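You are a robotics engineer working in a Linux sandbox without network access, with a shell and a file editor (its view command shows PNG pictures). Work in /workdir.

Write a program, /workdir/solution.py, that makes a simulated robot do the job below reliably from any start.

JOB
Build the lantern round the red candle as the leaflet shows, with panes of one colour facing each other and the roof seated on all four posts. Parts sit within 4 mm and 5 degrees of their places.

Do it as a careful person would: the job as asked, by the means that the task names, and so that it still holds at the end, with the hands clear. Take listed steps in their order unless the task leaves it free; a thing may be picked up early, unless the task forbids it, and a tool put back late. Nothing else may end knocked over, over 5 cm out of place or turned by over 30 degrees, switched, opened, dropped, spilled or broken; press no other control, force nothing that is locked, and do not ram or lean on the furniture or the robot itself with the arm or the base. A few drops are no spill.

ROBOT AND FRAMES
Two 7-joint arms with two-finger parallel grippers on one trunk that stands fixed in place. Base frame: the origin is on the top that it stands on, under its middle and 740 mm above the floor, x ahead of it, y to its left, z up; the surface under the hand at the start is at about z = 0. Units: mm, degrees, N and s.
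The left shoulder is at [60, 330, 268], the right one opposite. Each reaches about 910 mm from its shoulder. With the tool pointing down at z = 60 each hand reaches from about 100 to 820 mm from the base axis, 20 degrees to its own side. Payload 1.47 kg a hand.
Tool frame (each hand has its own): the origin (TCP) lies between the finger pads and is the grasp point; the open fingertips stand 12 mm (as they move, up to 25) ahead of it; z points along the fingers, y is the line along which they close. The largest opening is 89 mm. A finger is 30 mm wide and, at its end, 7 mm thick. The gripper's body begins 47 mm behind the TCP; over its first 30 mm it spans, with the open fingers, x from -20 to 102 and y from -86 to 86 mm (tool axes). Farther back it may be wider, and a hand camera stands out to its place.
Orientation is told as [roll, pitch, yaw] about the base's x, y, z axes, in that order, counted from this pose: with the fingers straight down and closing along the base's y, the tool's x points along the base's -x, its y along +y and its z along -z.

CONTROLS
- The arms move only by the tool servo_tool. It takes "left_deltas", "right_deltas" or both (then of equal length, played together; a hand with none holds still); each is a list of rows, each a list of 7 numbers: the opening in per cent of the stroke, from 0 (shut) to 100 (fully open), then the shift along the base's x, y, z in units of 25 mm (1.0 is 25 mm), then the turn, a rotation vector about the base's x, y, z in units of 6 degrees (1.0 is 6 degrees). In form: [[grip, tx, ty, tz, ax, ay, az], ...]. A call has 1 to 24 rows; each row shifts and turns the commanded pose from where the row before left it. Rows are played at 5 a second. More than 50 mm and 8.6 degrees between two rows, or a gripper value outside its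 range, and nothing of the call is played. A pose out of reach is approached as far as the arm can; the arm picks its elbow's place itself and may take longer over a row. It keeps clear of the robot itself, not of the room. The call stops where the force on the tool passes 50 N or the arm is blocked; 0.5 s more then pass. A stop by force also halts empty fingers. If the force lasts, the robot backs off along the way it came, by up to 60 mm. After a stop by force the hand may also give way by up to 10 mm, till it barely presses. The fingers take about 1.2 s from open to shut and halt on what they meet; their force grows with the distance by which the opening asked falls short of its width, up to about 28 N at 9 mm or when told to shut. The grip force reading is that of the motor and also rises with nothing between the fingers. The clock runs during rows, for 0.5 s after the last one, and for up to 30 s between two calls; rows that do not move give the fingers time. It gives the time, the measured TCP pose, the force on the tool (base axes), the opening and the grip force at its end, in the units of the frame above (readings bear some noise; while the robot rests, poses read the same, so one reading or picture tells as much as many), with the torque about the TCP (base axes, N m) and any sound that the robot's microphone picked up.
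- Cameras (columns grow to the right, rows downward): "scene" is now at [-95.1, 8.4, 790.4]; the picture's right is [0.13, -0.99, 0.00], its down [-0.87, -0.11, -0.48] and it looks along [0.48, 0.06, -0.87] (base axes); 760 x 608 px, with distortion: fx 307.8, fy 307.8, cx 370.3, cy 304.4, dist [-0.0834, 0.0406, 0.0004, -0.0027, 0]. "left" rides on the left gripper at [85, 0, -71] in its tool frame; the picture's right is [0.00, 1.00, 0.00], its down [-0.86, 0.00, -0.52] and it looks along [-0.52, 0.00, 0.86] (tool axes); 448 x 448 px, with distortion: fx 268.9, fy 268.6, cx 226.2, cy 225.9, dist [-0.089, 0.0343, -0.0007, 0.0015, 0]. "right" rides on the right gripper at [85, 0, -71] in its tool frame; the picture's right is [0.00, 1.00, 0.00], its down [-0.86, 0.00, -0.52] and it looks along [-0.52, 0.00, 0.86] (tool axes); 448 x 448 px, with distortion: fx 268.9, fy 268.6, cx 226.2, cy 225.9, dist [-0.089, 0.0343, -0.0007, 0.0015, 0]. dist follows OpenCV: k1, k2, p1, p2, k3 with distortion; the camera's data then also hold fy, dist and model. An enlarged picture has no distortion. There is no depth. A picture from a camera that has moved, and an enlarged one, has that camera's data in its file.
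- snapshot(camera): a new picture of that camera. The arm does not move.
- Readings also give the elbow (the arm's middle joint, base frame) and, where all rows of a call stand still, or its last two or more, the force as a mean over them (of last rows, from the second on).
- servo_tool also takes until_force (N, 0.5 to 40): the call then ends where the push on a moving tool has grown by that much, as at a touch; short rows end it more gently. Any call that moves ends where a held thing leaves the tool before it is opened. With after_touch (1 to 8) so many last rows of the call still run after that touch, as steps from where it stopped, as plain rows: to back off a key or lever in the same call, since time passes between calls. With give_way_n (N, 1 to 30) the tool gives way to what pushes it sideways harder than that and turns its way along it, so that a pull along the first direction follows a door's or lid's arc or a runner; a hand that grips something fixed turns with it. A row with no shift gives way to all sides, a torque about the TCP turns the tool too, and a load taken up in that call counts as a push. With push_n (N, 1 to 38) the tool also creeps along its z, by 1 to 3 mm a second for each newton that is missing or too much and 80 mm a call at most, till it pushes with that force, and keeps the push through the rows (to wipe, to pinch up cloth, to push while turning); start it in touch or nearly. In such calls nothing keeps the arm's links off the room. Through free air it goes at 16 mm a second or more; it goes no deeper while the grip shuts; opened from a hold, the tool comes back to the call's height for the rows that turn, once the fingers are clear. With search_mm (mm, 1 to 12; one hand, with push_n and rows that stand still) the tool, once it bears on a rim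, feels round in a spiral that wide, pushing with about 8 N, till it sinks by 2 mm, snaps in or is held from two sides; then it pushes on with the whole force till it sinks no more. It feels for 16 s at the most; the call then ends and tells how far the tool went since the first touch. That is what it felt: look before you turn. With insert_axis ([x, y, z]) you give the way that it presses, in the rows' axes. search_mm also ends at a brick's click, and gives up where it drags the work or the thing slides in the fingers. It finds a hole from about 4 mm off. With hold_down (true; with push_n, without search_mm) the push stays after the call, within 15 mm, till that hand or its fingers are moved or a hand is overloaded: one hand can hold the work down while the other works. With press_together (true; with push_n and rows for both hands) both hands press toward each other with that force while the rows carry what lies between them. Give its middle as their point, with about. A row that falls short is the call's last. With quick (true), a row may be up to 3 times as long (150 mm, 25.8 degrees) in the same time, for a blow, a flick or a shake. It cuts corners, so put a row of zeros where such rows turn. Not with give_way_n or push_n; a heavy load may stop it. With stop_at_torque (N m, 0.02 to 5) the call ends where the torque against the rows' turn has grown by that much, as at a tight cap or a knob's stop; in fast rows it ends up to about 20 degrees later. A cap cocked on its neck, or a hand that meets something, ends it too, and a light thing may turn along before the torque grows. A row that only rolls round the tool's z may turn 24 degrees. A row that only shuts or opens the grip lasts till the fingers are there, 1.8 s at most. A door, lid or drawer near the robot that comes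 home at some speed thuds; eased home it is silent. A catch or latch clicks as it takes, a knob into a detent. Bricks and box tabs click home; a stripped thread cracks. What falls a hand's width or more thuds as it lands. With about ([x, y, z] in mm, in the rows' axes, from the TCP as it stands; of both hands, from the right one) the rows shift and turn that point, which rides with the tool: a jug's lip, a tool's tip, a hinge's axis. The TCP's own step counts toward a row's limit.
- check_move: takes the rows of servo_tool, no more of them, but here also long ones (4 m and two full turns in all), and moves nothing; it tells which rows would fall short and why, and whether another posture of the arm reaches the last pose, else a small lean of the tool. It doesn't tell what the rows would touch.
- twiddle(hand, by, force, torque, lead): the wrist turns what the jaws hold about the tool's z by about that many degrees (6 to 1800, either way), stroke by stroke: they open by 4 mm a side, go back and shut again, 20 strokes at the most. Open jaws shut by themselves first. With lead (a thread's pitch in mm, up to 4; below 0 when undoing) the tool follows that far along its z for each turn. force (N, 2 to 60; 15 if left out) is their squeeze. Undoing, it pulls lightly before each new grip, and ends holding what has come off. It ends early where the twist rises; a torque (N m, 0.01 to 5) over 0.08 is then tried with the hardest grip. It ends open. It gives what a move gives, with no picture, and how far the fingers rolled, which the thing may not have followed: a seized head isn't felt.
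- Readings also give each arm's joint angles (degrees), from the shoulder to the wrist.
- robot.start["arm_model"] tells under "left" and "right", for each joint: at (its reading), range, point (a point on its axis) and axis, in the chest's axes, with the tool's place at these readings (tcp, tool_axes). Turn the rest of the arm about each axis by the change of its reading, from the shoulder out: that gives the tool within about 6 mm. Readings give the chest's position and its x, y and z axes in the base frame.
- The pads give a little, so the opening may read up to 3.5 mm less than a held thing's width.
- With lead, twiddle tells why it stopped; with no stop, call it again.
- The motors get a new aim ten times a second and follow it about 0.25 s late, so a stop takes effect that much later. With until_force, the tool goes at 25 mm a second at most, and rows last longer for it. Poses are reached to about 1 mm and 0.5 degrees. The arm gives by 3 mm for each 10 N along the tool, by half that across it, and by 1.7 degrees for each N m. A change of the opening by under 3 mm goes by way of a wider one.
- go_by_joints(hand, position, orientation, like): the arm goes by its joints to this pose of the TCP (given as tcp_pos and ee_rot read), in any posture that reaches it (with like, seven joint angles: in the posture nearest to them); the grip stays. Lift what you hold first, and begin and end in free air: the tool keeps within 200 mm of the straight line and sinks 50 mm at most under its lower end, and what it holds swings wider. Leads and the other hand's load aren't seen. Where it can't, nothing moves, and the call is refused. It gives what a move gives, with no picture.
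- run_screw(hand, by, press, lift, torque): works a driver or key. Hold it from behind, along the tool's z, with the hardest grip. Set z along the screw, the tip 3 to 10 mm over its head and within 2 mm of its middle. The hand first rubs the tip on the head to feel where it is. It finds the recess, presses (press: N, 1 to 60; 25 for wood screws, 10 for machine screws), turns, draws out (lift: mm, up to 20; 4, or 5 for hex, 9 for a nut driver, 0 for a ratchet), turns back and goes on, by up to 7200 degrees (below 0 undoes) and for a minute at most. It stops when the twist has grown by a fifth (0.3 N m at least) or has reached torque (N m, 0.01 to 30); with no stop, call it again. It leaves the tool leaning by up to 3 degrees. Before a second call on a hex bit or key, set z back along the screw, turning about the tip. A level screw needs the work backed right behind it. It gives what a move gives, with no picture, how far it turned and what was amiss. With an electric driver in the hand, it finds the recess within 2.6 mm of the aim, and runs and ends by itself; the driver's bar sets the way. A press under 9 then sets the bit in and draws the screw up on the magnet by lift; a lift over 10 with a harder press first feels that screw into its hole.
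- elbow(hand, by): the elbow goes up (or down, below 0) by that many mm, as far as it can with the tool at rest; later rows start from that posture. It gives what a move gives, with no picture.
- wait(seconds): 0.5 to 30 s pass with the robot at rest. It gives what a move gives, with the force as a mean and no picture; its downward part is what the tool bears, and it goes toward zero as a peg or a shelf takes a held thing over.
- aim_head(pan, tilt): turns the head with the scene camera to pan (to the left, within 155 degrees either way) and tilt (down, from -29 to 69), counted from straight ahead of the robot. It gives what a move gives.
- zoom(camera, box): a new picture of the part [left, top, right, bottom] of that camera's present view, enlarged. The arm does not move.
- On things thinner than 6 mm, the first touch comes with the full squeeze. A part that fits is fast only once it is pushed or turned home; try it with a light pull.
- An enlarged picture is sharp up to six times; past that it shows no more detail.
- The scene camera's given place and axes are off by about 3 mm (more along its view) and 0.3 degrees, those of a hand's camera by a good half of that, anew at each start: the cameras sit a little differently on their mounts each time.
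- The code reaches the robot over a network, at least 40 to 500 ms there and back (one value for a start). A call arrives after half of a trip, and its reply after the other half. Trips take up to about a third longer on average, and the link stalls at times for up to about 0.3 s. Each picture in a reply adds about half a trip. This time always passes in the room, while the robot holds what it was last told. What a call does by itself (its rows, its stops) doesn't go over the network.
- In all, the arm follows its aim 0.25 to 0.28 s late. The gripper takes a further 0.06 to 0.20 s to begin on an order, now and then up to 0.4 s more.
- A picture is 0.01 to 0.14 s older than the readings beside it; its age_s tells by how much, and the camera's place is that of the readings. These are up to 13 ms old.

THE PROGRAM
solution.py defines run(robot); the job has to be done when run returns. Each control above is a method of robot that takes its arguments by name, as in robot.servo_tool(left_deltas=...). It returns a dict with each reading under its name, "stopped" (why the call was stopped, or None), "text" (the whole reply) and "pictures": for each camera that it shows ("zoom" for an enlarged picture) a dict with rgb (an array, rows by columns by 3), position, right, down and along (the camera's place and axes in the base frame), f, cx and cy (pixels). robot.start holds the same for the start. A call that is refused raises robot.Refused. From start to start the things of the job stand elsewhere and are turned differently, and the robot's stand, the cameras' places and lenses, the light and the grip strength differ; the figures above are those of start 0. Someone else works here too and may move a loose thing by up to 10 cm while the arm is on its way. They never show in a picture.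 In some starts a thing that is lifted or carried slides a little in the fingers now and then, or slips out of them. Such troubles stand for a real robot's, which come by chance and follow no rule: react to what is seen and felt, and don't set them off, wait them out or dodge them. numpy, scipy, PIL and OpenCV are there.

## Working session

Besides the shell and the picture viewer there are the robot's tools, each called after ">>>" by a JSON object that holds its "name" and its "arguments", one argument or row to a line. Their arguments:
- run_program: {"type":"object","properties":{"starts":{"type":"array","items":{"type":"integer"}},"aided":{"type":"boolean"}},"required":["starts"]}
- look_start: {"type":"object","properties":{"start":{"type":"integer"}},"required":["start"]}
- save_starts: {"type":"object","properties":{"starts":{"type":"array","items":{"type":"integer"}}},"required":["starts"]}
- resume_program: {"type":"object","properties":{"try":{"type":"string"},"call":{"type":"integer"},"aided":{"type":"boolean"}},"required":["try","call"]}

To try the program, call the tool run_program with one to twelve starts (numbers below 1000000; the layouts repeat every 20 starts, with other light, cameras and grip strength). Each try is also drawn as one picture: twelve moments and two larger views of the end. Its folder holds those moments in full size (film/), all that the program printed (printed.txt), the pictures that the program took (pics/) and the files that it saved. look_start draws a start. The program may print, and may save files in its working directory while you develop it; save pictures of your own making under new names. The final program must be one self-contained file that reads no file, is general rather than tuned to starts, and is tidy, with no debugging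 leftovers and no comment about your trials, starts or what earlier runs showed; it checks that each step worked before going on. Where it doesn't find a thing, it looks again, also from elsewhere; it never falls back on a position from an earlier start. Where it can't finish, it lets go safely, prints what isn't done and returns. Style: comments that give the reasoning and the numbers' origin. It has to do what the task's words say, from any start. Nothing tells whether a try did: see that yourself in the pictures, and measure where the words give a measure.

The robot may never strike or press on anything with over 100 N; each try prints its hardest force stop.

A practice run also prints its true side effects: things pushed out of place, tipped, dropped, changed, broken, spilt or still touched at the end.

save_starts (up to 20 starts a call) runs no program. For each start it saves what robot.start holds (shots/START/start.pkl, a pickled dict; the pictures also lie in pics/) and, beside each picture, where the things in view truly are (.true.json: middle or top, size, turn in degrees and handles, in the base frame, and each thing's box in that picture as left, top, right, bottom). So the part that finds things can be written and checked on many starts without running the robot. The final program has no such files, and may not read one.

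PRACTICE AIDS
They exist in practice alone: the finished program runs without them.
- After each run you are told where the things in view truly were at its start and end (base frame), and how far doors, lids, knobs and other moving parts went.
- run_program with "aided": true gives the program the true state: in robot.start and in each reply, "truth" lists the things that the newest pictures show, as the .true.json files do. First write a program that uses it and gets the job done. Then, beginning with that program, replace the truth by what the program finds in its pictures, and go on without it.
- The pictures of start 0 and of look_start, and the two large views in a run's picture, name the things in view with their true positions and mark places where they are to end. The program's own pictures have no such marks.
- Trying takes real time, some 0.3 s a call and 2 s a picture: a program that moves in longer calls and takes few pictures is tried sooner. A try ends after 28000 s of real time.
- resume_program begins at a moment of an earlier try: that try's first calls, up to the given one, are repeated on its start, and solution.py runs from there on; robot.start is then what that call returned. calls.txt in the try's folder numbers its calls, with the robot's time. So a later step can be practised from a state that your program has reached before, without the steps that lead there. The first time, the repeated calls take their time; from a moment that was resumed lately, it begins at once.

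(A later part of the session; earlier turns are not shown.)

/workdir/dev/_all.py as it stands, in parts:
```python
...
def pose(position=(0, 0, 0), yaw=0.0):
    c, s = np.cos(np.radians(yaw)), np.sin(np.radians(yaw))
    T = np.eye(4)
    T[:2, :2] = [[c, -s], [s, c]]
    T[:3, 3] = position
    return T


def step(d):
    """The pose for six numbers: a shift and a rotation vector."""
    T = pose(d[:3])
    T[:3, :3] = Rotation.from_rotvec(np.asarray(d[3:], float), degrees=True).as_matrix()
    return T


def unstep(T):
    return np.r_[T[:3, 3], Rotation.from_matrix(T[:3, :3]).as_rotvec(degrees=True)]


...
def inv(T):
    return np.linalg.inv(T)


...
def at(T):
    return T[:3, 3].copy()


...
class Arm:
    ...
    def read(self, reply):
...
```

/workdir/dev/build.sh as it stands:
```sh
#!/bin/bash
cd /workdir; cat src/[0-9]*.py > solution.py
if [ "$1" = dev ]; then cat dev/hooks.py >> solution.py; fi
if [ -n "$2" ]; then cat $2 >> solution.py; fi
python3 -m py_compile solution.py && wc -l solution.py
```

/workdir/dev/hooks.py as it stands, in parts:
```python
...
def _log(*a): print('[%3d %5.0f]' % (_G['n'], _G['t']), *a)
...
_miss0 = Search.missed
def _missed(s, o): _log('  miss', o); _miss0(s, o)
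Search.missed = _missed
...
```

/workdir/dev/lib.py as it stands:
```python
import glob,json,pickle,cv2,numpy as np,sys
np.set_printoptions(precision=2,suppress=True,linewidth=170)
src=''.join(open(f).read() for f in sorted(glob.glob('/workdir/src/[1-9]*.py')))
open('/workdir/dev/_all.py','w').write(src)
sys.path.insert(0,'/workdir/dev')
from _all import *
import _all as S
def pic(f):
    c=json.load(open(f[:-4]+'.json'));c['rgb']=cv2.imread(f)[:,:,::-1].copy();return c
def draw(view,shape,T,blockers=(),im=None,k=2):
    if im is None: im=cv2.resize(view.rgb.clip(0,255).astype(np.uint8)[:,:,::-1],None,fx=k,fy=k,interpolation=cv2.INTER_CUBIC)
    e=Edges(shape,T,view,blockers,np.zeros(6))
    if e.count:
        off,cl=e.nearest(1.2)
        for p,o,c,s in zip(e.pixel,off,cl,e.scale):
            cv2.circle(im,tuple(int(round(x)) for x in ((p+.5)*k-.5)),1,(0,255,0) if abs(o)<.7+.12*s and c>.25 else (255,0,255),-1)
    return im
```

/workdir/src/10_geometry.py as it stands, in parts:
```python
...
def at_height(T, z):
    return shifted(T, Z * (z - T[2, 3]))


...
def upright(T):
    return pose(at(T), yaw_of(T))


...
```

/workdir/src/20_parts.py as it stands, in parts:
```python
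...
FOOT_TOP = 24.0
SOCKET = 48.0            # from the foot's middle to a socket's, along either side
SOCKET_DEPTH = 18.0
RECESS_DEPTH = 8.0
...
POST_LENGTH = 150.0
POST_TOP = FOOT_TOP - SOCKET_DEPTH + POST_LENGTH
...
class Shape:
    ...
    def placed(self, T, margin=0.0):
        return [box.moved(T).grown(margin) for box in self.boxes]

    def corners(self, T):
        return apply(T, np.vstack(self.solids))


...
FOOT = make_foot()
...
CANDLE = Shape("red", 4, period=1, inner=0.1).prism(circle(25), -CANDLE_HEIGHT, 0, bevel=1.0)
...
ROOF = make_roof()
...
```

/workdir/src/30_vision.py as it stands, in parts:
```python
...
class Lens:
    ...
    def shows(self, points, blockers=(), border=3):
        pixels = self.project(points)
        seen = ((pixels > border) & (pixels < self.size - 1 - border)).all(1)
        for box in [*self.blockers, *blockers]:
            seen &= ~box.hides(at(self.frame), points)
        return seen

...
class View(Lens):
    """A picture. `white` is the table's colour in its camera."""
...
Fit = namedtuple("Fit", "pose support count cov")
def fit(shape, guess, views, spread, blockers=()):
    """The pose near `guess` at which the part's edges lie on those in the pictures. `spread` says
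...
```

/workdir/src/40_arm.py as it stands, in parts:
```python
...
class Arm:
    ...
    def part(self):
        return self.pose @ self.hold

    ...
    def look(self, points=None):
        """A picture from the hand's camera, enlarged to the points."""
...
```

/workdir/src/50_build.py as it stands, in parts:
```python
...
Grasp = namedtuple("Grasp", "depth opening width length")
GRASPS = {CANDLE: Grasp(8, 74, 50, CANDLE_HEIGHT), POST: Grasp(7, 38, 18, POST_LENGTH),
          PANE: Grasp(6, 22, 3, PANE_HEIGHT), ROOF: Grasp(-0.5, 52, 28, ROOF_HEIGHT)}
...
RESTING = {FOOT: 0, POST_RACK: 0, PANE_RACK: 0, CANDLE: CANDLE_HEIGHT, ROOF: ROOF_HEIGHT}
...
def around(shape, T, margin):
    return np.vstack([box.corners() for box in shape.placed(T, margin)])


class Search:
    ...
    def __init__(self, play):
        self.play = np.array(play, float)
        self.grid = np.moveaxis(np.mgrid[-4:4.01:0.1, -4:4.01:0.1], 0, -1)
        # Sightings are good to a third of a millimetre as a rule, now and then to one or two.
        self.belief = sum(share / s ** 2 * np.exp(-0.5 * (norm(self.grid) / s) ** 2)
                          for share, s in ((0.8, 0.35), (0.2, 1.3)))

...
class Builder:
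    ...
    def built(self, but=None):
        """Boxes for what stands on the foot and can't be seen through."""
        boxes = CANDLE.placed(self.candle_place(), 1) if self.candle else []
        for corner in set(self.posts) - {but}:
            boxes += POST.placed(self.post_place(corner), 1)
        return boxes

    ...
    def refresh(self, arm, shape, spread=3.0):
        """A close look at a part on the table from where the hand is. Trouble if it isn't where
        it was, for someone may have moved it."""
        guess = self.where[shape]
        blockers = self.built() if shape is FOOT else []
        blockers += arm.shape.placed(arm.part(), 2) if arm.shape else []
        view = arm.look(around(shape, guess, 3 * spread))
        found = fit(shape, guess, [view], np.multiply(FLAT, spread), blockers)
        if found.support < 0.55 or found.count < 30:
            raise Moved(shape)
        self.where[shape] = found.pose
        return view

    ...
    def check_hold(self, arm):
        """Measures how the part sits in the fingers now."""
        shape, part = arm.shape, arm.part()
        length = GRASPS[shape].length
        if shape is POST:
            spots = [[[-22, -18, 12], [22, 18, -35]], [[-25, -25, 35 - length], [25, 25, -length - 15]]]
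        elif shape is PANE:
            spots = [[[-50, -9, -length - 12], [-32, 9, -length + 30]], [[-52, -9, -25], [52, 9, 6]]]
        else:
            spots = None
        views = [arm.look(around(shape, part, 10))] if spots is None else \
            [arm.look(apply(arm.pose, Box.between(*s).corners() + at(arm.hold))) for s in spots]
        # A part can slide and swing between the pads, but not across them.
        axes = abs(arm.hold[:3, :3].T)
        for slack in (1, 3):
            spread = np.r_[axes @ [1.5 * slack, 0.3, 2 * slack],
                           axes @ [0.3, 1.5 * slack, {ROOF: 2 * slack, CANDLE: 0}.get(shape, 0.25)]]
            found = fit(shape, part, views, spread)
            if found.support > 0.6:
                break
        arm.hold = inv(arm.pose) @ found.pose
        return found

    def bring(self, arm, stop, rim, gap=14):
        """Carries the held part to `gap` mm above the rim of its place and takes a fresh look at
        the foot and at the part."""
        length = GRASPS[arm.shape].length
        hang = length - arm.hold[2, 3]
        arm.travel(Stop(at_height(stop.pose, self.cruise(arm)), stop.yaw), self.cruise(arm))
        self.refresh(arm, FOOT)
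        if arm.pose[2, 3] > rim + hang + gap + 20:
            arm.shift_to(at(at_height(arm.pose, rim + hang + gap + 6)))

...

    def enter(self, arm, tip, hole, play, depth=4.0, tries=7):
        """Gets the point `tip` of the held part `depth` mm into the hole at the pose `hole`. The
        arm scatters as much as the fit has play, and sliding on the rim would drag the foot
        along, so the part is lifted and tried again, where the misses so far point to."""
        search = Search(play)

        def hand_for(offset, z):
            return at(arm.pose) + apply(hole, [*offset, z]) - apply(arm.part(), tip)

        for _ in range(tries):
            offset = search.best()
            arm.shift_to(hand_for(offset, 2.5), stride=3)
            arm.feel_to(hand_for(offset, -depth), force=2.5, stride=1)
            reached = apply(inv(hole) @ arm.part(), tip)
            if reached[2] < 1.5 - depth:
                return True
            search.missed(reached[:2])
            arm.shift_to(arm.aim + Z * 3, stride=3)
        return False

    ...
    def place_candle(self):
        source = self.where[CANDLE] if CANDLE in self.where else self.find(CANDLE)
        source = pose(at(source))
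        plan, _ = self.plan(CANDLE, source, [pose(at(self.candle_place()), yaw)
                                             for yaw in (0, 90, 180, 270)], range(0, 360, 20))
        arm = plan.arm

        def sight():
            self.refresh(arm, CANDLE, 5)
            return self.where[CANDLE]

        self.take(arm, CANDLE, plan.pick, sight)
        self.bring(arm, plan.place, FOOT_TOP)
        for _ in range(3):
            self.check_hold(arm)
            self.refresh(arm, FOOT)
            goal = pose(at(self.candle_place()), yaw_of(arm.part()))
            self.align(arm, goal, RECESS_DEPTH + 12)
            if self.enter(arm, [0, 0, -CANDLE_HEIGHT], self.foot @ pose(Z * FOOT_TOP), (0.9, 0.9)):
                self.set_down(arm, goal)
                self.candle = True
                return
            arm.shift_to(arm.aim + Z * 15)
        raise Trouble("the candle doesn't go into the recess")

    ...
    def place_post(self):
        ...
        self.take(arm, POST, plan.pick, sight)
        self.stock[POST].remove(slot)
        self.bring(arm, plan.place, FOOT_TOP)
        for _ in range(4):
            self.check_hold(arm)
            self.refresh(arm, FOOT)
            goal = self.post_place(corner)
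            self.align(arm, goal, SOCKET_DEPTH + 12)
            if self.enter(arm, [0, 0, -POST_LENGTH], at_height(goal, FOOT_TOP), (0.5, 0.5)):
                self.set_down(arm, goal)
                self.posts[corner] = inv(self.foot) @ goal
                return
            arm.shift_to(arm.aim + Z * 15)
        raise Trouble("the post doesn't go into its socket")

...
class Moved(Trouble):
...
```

View /workdir/dev/a.png

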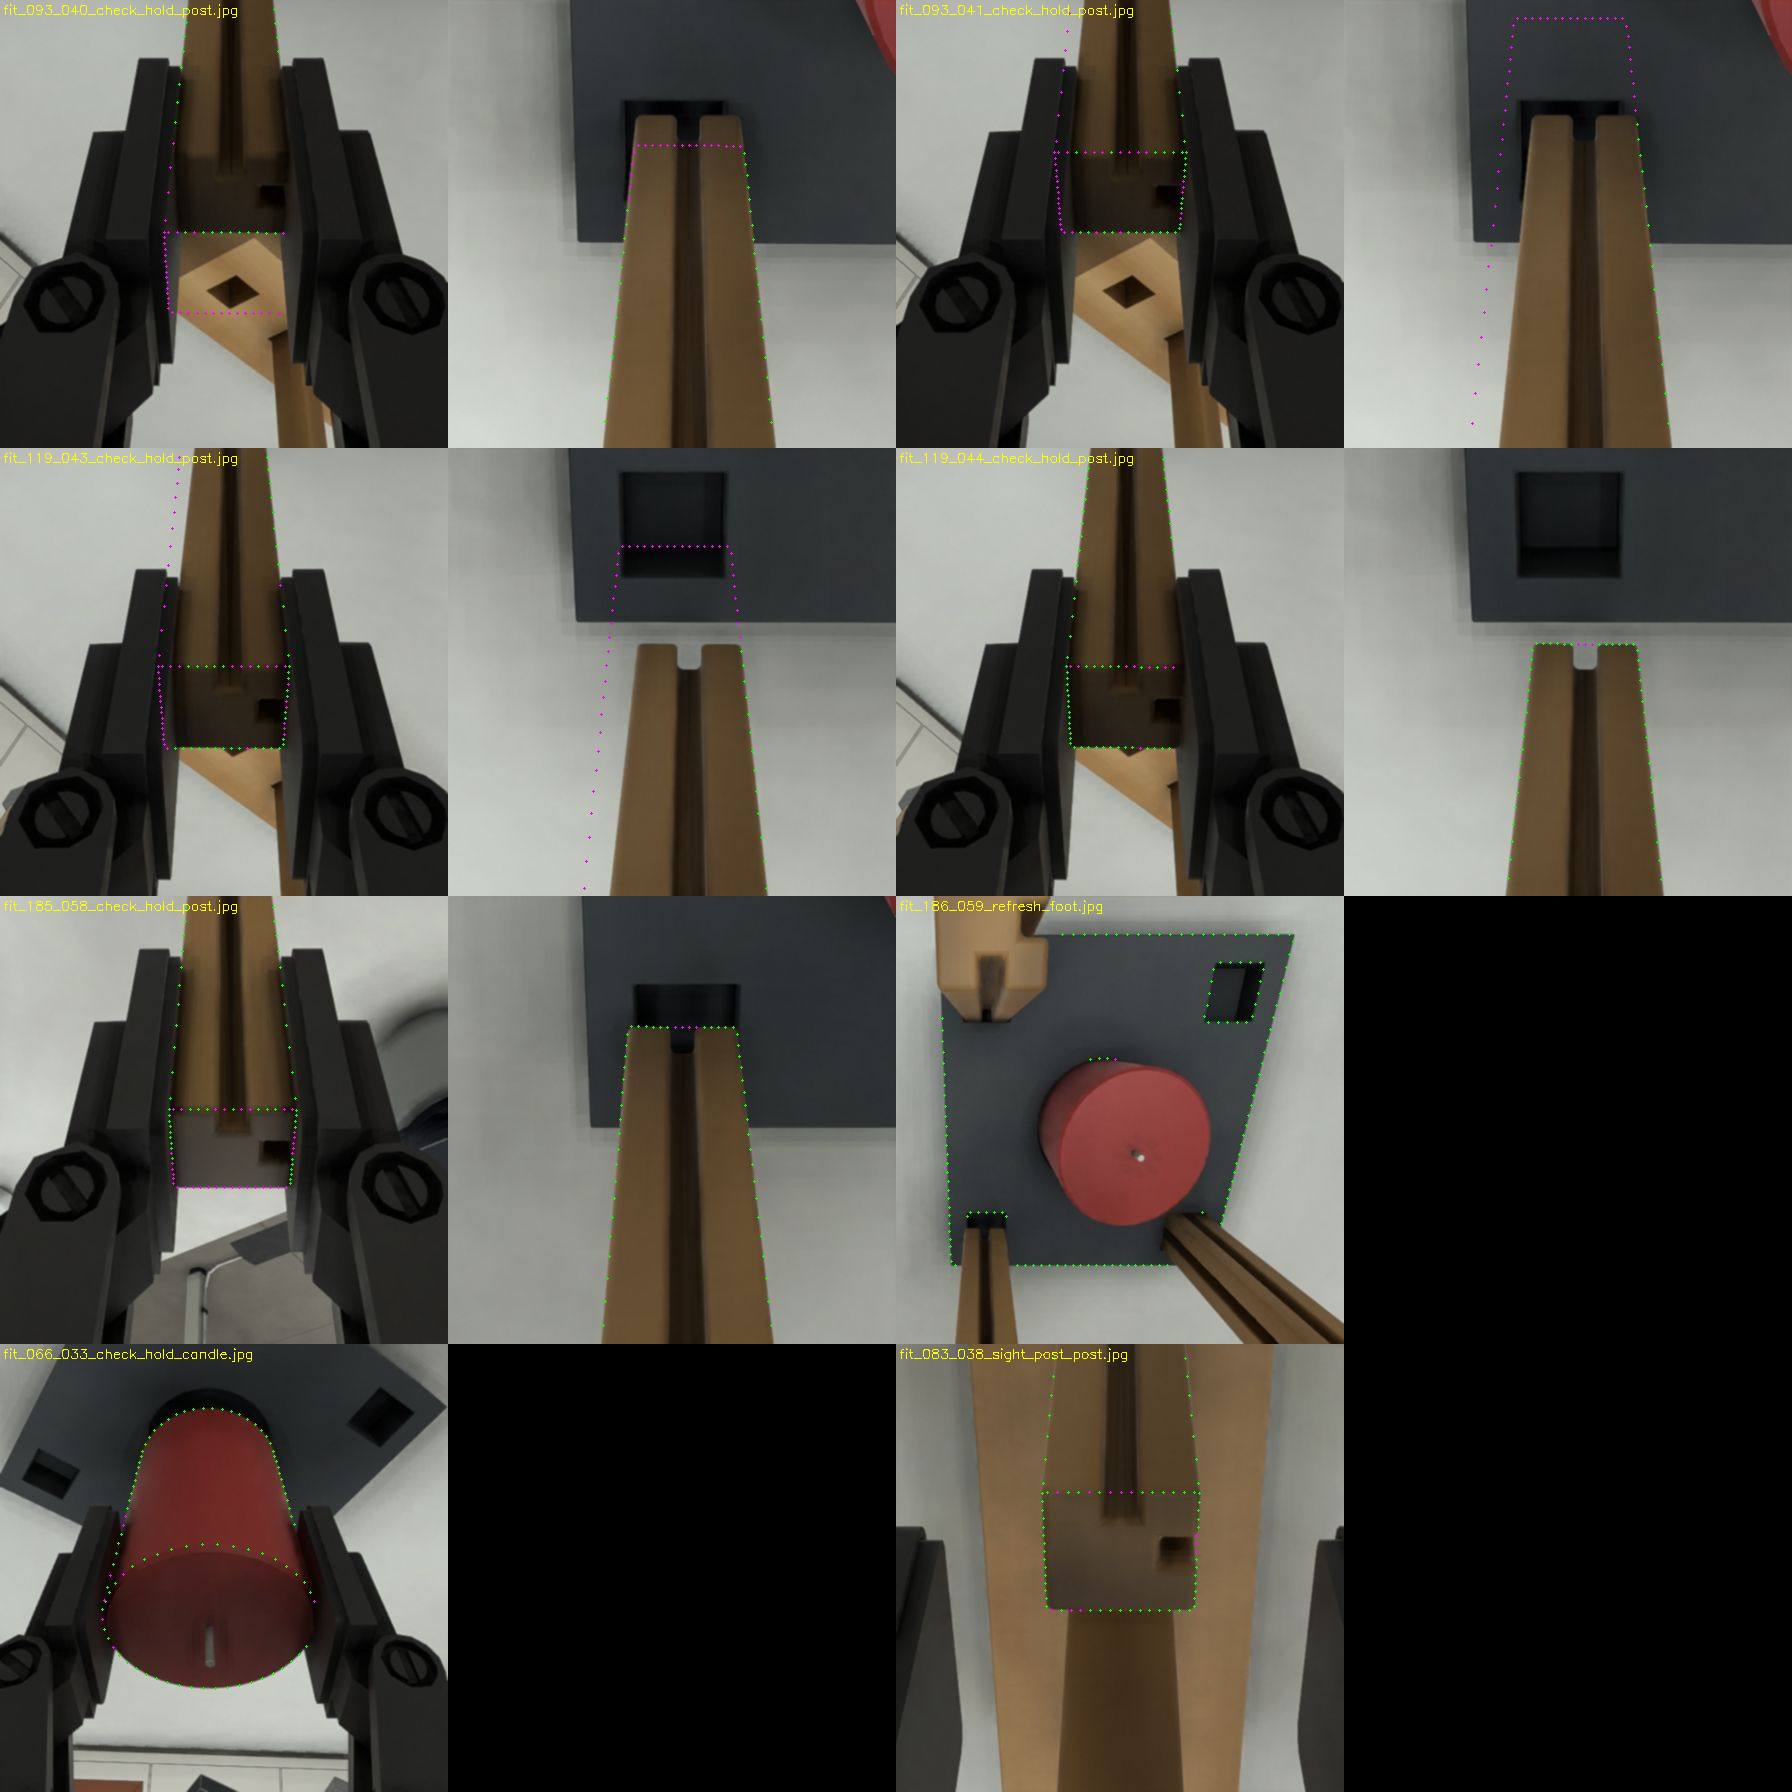

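```bash
cd /workdir && grep CAL runs/010_start1/log.txt; grep "fit calibrate" runs/010_start1/log.txt | awk 'NR%2==0' | cut -c1-140; cat > dev/t2.py <<'E'
from lib import *
R='/workdir/runs/010_start1/'
import re
mount=step([float(x) for x in re.findall(r'CAL \d \[([^\]]*)\]',open(R+'log.txt').read())[1].split()])
foot=pose([236.6,-68.8,0],56.2)
w=View(pic(R+'pics/000_left.png')).white
for f in sorted(glob.glob(R+'pics/*_zoom.png')):
    p=pic(f)
    if p['rgb'].shape[0]!=448 or int(f.split('/')[-1][:3])<40: continue
    v=View(p,mount,white=w)
    if v.shows(FOOT.corners(foot)).sum()<4: continue
    r=fit(FOOT,foot,[v],(2,2,2,1,1,1))
    if r.support>.5: print(f[-12:],'cam',at(v.frame).round(),'yaw %4.0f'%np.degrees(np.arctan2(*v.frame[1::-1,2])),'s%.2f'%r.support,at(r.pose),unstep(inv(foot)@r.pose)[3:],'sd',np.sqrt(np.diag(r.cov)))
E
cd dev && python3 t2.py
```

```text
[ 29    34] CAL 6 [-1.23  0.53 -0.28 -0.38  0.    0.  ] [236.77 -68.52   0.  ] 56.23 misfit 3.0
[ 50    57] CAL 6 [-0.76  0.61  0.8  -0.08  0.   -0.05] [236.21 -69.02   0.  ] 56.21 misfit 3.8
[ 14    21]   fit calibrate foot s0.90 n305 d [ 0.01  0.01  0.02  0.15 -0.03 -0.01] at [235.6 -65.7  -1. ] 56.2
[ 17    23]   fit calibrate foot s1.00 n305 d [-0.01  0.02  0.04  0.06 -0.02  0.01] at [235.5 -66.6  -1.7] 56.2
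[ 20    27]   fit calibrate foot s1.00 n260 d [ 0.02 -0.01  0.03  0.   -0.08 -0.01] at [239.  -67.5  -0.6] 56.3
[ 23    29]   fit calibrate foot s1.00 n305 d [ 0.01 -0.    0.01 -0.02 -0.04  0.  ] at [239.4 -66.5  -1.5] 56.3
[ 26    32]   fit calibrate foot s1.00 n260 d [ 0.   -0.02  0.01 -0.07  0.    0.  ] at [238.5 -70.9  -0.7] 56.3
[ 29    34]   fit calibrate foot s0.99 n305 d [-0.01 -0.02  0.03 -0.06  0.01 -0.  ] at [238.1 -70.8  -0.7] 56.2
[ 35    44]   fit calibrate foot s1.00 n305 d [-0.02  0.    0.03 -0.02  0.06 -0.01] at [234.6 -68.7   0.2] 56.2
[ 38    46]   fit calibrate foot s1.00 n305 d [-0.02  0.01  0.04  0.05  0.05  0.01] at [234.5 -69.1  -0.6] 56.2
[ 41    49]   fit calibrate foot s1.00 n260 d [-0. -0.  0. -0. -0. -0.] at [236.4 -70.8   0.7] 56.1
[ 44    52]   fit calibrate foot s1.00 n305 d [ 0.   -0.01  0.02 -0.03 -0.01 -0.  ] at [236.  -70.8   0.3] 56.2
[ 47    55]   fit calibrate foot s1.00 n255 d [ 0.    0.    0.01  0.01 -0.   -0.  ] at [237.6 -69.7   0.4] 56.1
[ 50    57]   fit calibrate foot s0.99 n305 d [ 0.01 -0.01  0.04 -0.04 -0.02 -0.  ] at [237.8 -69.2   0.4] 56.2
041_zoom.png cam [152. -70. 372.] yaw   30 s1.00 [236.33 -68.69  -0.09] [-0.11  0.11  0.01] sd [0.08 0.06 0.19 0.17 0.2  0.04]
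045_zoom.png cam [ 160. -148.  281.] yaw   29 s1.00 [236.07 -69.15  -0.89] [0.1  0.26 0.01] sd [0.07 0.05 0.14 0.15 0.11 0.05]
048_zoom.png cam [ 222. -123.  279.] yaw  114 s1.00 [236.61 -69.22   0.38] [ 0.04 -0.08 -0.07] sd [0.07 0.05 0.14 0.19 0.16 0.04]
052_zoom.png cam [ 326. -167.  369.] yaw  114 s1.00 [236.23 -69.13   0.11] [-0.11 -0.12  0.05] sd [0.06 0.08 0.18 0.12 0.17 0.05]
055_zoom.png cam [247. -33. 373.] yaw -161 s1.00 [235.97 -69.26   0.07] [ 0.09  0.04 -0.02] sd [0.08 0.07 0.17 0.26 0.23 0.04]
059_zoom.png cam [328. -76. 281.] yaw -162 s0.99 [236.25 -68.83   0.16] [-0.06 -0.02  0.05] sd [0.06 0.07 0.16 0.14 0.16 0.05]
076_zoom.png cam [152. -68. 318.] yaw   -1 s0.85 [236.88 -68.66  -0.02] [-0.04  0.11  0.03] sd [0.08 0.06 0.16 0.18 0.21 0.05]
079_zoom.png cam [152. -69. 177.] yaw   -1 s0.55 [236.94 -68.76   0.14] [0.47 0.25 0.07] sd [0.08 0.1  0.11 0.17 0.23 0.1 ]
080_zoom.png cam [152. -69. 177.] yaw   -1 s0.63 [236.84 -68.86   0.23] [0.2  0.19 0.01] sd [0.06 0.06 0.1  0.15 0.17 0.05]
108_zoom.png cam [ 257. -126.  399.] yaw   57 s0.87 [236.23 -68.66   0.18] [0.1  0.03 0.03] sd [0.06 0.07 0.17 0.18 0.19 0.03]
112_zoom.png cam [ 258. -126.  258.] yaw   57 s0.80 [236.6  -69.12   0.27] [0.   0.01 0.04] sd [0.05 0.06 0.15 0.17 0.13 0.04]
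142_zoom.png cam [ 259. -120.  261.] yaw   56 s0.82 [236.5  -68.99   0.1 ] [ 0.05 -0.    0.  ] sd [0.07 0.07 0.18 0.19 0.16 0.05]
178_zoom.png cam [ 122. -152.  399.] yaw   56 s0.71 [236.53 -67.99  -0.19] [-0.01  0.11 -0.02] sd [0.08 0.09 0.22 0.21 0.11 0.05]
182_zoom.png cam [ 122. -154.  257.] yaw   56 s0.58 [236.82 -68.51   0.1 ] [ 0.21 -0.07  0.01] sd [0.09 0.11 0.27 0.22 0.14 0.07]
212_zoom.png cam [292. -47. 399.] yaw  146 s0.74 [236.62 -68.91   0.33] [-0.02 -0.07 -0.01] sd [0.08 0.08 0.18 0.23 0.23 0.04]
216_zoom.png cam [292. -47. 257.] yaw  146 s0.65 [237.1  -69.47   0.47] [-0.03 -0.08  0.02] sd [0.07 0.05 0.15 0.16 0.18 0.05]
244_zoom.png cam [296. -49. 255.] yaw  147 s0.63 [236.75 -69.46   0.58] [-0.   -0.09  0.07] sd [0.08 0.06 0.17 0.15 0.2  0.05]
```

```bash
cd /workdir && cat > dev/ed.py <<'E'
def sub(f,a,b,n=1):
    f={'G':'src/10_geometry.py','P':'src/20_parts.py','V':'src/30_vision.py','A':'src/40_arm.py','B':'src/50_build.py','H':'dev/hooks.py'}.get(f,f)
    f='/workdir/'+f
    s=open(f).read(); assert s.count(a)>=1,(f,a); assert n==0 or s.count(a)==1,('many',f,a); open(f,'w').write(s.replace(a,b))
def between(f,a,b,new):
    """replace from the start of a up to the start of b"""
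    f={'G':'src/10_geometry.py','P':'src/20_parts.py','V':'src/30_vision.py','A':'src/40_arm.py','B':'src/50_build.py','H':'dev/hooks.py'}.get(f,f)
    f='/workdir/'+f
    s=open(f).read(); i=s.index(a); j=s.index(b,i+len(a)) if b else len(s); open(f,'w').write(s[:i]+new+s[j:])
E
cd dev && python3 - <<'E'
from ed import *
sub('P','SOCKET_DEPTH = 18.0','SOCKET_DEPTH = 16.0')
sub('B','POST: Grasp(7, 38, 18, POST_LENGTH)','POST: Grasp(16, 38, 18, POST_LENGTH)')
between('B','        # A part can slide and swing between the pads','    def bring','''        # A part can slide and swing between the pads, but hardly across them.
        axes = abs(arm.hold[:3, :3].T)
        twist = {ROOF: 3, CANDLE: 0}.get(shape, 0.3)
        spread = np.r_[axes @ [1.5, 0.8, 2.5], axes @ [0.5, 1.5, twist]]
        best = Fit(part, 0, 0, None)
        for down, along in [(0, 0), *itertools.product((4, 9, 14, 19, -4), (0, -4, 4))]:
            found = fit(shape, arm.pose @ pose([along, 0, -down]) @ arm.hold, views, spread)
            best = max(best, found, key=lambda f: f.support)
            if best.support > 0.8:
                break
        arm.hold = inv(arm.pose) @ best.pose
        return views

    def sight_foot(self, arm, views):
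        """The foot as the camera sees it from here, height and tilt and all, so that its errors
        are the same for the foot and for the part in the fingers."""
        blockers = self.built() + arm.shape.placed(arm.part(), 2)
        views = [arm.look(around(FOOT, self.foot, 9)), *views]
        found = fit(FOOT, self.foot, views, (2, 2, 1, 0.15, 0.15, 1.5), blockers)
        if found.support < 0.55 or found.count < 30:
            raise Moved(FOOT)
        self.where[FOOT] = upright(found.pose)

''')
sub('B','''            self.check_hold(arm)
            self.refresh(arm, FOOT)
''','''            self.sight_foot(arm, self.check_hold(arm))
''',0)
sub('B','''        guess = self.where[shape]
        blockers = self.built() if shape is FOOT else []''','''        guess = at_height(self.where[shape], RESTING[shape])
        blockers = self.built() if shape is FOOT else []''')
sub('B','at_height(goal, FOOT_TOP), (0.5, 0.5)','goal @ pose(Z * (FOOT_TOP - POST_TOP)), (0.5, 0.5)')
sub('B','(0.8, 0.35), (0.2, 1.3)','(0.7, 0.45), (0.3, 1.2)')
sub('B','depth=4.0, tries=7','depth=4.0, tries=12')
sub('H',"_log('  miss', o)","_log('  miss', o, 'z %.2f' % _sys._getframe(1).f_locals['reached'][2], 'aim', _sys._getframe(1).f_locals['offset'])")
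E
cd ..; dev/build.sh dev
```

```text
1461 solution.py
```

>>> {"name": "run_program", "arguments": {
  "starts": [11,1,3]
}}

```text
start 11: the program ran to its end; ended at 266 s after 167 calls; force stops 0; side effects: ln post1 is still touched; picture: runs/011_start11/film.png
truly, at the start (base frame, mm): lantern foot middle [342.0, 32.0, 12.0], turned 77.0 degrees; pillar candle middle [210.0, 29.0, 40.0], turned -71.0 degrees; grooved post middle [432.0, 367.0, 83.0], turned 71.0 degrees; grooved post middle [414.0, 315.0, 83.0], turned 161.0 degrees; grooved post middle [397.0, 263.0, 83.0], turned -19.0 degrees; grooved post middle [379.0, 211.0, 83.0], turned 161.0 degrees; amber pane middle [462.0, -178.0, 68.0], turned -3.0 degrees; frosted pane middle [460.0, -222.0, 68.0], turned -3.0 degrees; amber pane middle [456.0, -310.0, 68.0], turned -3.0 degrees; frosted pane middle [458.0, -262.0, 68.0], turned -3.0 degrees; lantern roof middle [196.0, -191.0, 33.0], turned -54.0 degrees; pane block middle [459.0, -242.0, 15.0], turned -93.0 degrees; post block middle [405.0, 289.0, 15.0], turned -109.0 degrees; leaflet middle [601.0, 82.0, 133.0], turned -91.0 degrees; wooden lid middle [638.0, 420.0, 79.0], turned -96.0 degrees; candle middle [638.0, 420.0, 40.0], turned -96.0 degrees
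truly, at the end (base frame, mm): lantern foot middle [342.0, 32.0, 12.0], turned 77.0 degrees; pillar candle middle [342.0, 32.0, 56.0], turned -71.0 degrees; grooved post middle [432.0, 367.0, 83.0], turned 71.0 degrees; grooved post middle [378.0, -26.0, 101.0], turned 77.0 degrees; grooved post middle [284.0, -4.0, 83.0], turned -13.0 degrees; grooved post middle [399.0, 68.0, 83.0], turned 167.0 degrees; amber pane middle [462.0, -178.0, 68.0], turned -3.0 degrees; frosted pane middle [460.0, -222.0, 68.0], turned -3.0 degrees; amber pane middle [456.0, -310.0, 68.0], turned -3.0 degrees; frosted pane middle [458.0, -262.0, 68.0], turned -3.0 degrees; lantern roof middle [196.0, -191.0, 33.0], turned -54.0 degrees; leaflet middle [601.0, 82.0, 133.0], turned -91.0 degrees; pane block middle [459.0, -242.0, 15.0], turned -93.0 degrees; post block middle [406.0, 289.0, 15.0], turned -109.0 degrees
  File "solution.py", line 1370, in build
    self.place_post()
    ~~~~~~~~~~~~~~~^^
  File "solution.py", line 1436, in g
    r = f(s, *a, **k)
  File "solution.py", line 1245, in place_post
    self.set_down(arm, goal)
    ~~~~~~~~~~~~~^^^^^^^^^^^
  File "solution.py", line 1173, in set_down
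    raise Trouble(f"the {name} sticks {high:.0f} mm above its place")
<run_path>.Trouble: the post sticks 6 mm above its place

[167   266] END

start 1: the program ran to its end; ended at 220 s after 163 calls; force stops 0; side effects: ln post1 is still touched; picture: runs/011_start1/film.png
truly, at the start (base frame, mm): lantern foot middle [238.0, -70.0, 12.0], turned -34.0 degrees; pillar candle middle [258.0, 91.0, 40.0], turned 104.0 degrees; grooved post middle [416.0, 308.0, 83.0], turned 95.0 degrees; grooved post middle [421.0, 254.0, 83.0], turned -175.0 degrees; grooved post middle [426.0, 199.0, 83.0], turned 5.0 degrees; grooved post middle [431.0, 144.0, 83.0], turned -175.0 degrees; amber pane middle [430.0, -264.0, 68.0], turned 5.0 degrees; frosted pane middle [434.0, -308.0, 68.0], turned 5.0 degrees; amber pane middle [442.0, -396.0, 68.0], turned 5.0 degrees; frosted pane middle [438.0, -348.0, 68.0], turned 5.0 degrees; lantern roof middle [213.0, -287.0, 33.0], turned 56.0 degrees; pane block middle [436.0, -328.0, 15.0], turned -85.0 degrees; post block middle [424.0, 226.0, 15.0], turned -85.0 degrees; leaflet middle [623.0, -19.0, 133.0], turned -93.0 degrees; wooden lid middle [638.0, 370.0, 79.0], turned -96.0 degrees
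truly, at the end (base frame, mm): lantern foot middle [238.0, -70.0, 12.0], turned -34.0 degrees; pillar candle middle [238.0, -70.0, 56.0], turned 102.0 degrees; grooved post middle [416.0, 308.0, 83.0], turned 95.0 degrees; grooved post middle [225.0, -3.0, 100.0], turned -124.0 degrees; grooved post middle [171.0, -83.0, 83.0], turned -34.0 degrees; grooved post middle [304.0, -57.0, 83.0], turned 146.0 degrees; amber pane middle [430.0, -264.0, 68.0], turned 5.0 degrees; frosted pane middle [434.0, -308.0, 68.0], turned 5.0 degrees; amber pane middle [442.0, -396.0, 68.0], turned 5.0 degrees; frosted pane middle [438.0, -348.0, 68.0], turned 5.0 degrees; lantern roof middle [213.0, -287.0, 33.0], turned 56.0 degrees; post block middle [424.0, 226.0, 15.0], turned -85.0 degrees; leaflet middle [623.0, -19.0, 133.0], turned -93.0 degrees; pane block middle [436.0, -328.0, 15.0], turned -85.0 degrees
  File "solution.py", line 1370, in build
    self.place_post()
    ~~~~~~~~~~~~~~~^^
  File "solution.py", line 1436, in g
    r = f(s, *a, **k)
  File "solution.py", line 1245, in place_post
    self.set_down(arm, goal)
    ~~~~~~~~~~~~~^^^^^^^^^^^
  File "solution.py", line 1173, in set_down
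    raise Trouble(f"the {name} sticks {high:.0f} mm above its place")
<run_path>.Trouble: the post sticks 6 mm above its place

[163   220] END

start 3: the program ran to its end; ended at 287 s after 209 calls; force stops 0; side effects: none; picture: runs/011_start3/film.png
truly, at the start (base frame, mm): lantern foot middle [413.0, 142.0, 12.0], turned -2.0 degrees; pillar candle middle [266.0, 159.0, 40.0], turned 131.0 degrees; grooved post middle [361.0, 465.0, 83.0], turned 109.0 degrees; grooved post middle [379.0, 413.0, 83.0], turned -161.0 degrees; grooved post middle [397.0, 361.0, 83.0], turned 19.0 degrees; grooved post middle [416.0, 309.0, 83.0], turned -161.0 degrees; amber pane middle [452.0, -109.0, 68.0], turned -1.0 degrees; frosted pane middle [451.0, -153.0, 68.0], turned -1.0 degrees; amber pane middle [449.0, -241.0, 68.0], turned -1.0 degrees; frosted pane middle [450.0, -194.0, 68.0], turned -1.0 degrees; lantern roof middle [194.0, 5.0, 33.0], turned -150.0 degrees; pane block middle [451.0, -173.0, 15.0], turned -91.0 degrees; leaflet middle [632.0, 111.0, 133.0], turned -90.0 degrees; post block middle [388.0, 387.0, 15.0], turned -71.0 degrees; wooden lid middle [638.0, 520.0, 79.0], turned -96.0 degrees
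truly, at the end (base frame, mm): lantern foot middle [413.0, 142.0, 12.0], turned -2.0 degrees; pillar candle middle [413.0, 142.0, 56.0], turned 131.0 degrees; grooved post middle [460.0, 93.0, 83.0], turned 88.0 degrees; grooved post middle [366.0, 191.0, 83.0], turned -92.0 degrees; grooved post middle [363.0, 95.0, 83.0], turned -2.0 degrees; grooved post middle [462.0, 189.0, 83.0], turned 178.0 degrees; amber pane middle [452.0, -109.0, 68.0], turned -1.0 degrees; frosted pane middle [451.0, -153.0, 68.0], turned -1.0 degrees; amber pane middle [449.0, -241.0, 68.0], turned -1.0 degrees; frosted pane middle [450.0, -194.0, 68.0], turned -1.0 degrees; lantern roof middle [194.0, 5.0, 33.0], turned -150.0 degrees; pane block middle [451.0, -173.0, 15.0], turned -91.0 degrees; post block middle [388.0, 387.0, 15.0], turned -71.0 degrees; leaflet middle [632.0, 111.0, 133.0], turned -90.0 degrees; wooden lid middle [638.0, 520.0, 79.0], turned -96.0 degrees
  File "solution.py", line 1287, in place_pane
    self.take(arm, PANE, plan.pick, sight)
    ~~~~~~~~~^^^^^^^^^^^^^^^^^^^^^^^^^^^^^
  File "solution.py", line 1067, in take
    part = sight()
  File "solution.py", line 1284, in sight
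    self.refresh(arm, PANE_RACK)
    ~~~~~~~~~~~~^^^^^^^^^^^^^^^^
  File "solution.py", line 979, in refresh
    raise Moved(shape)
<run_path>.Moved: the pane block isn't where it was

[209   286] END
```

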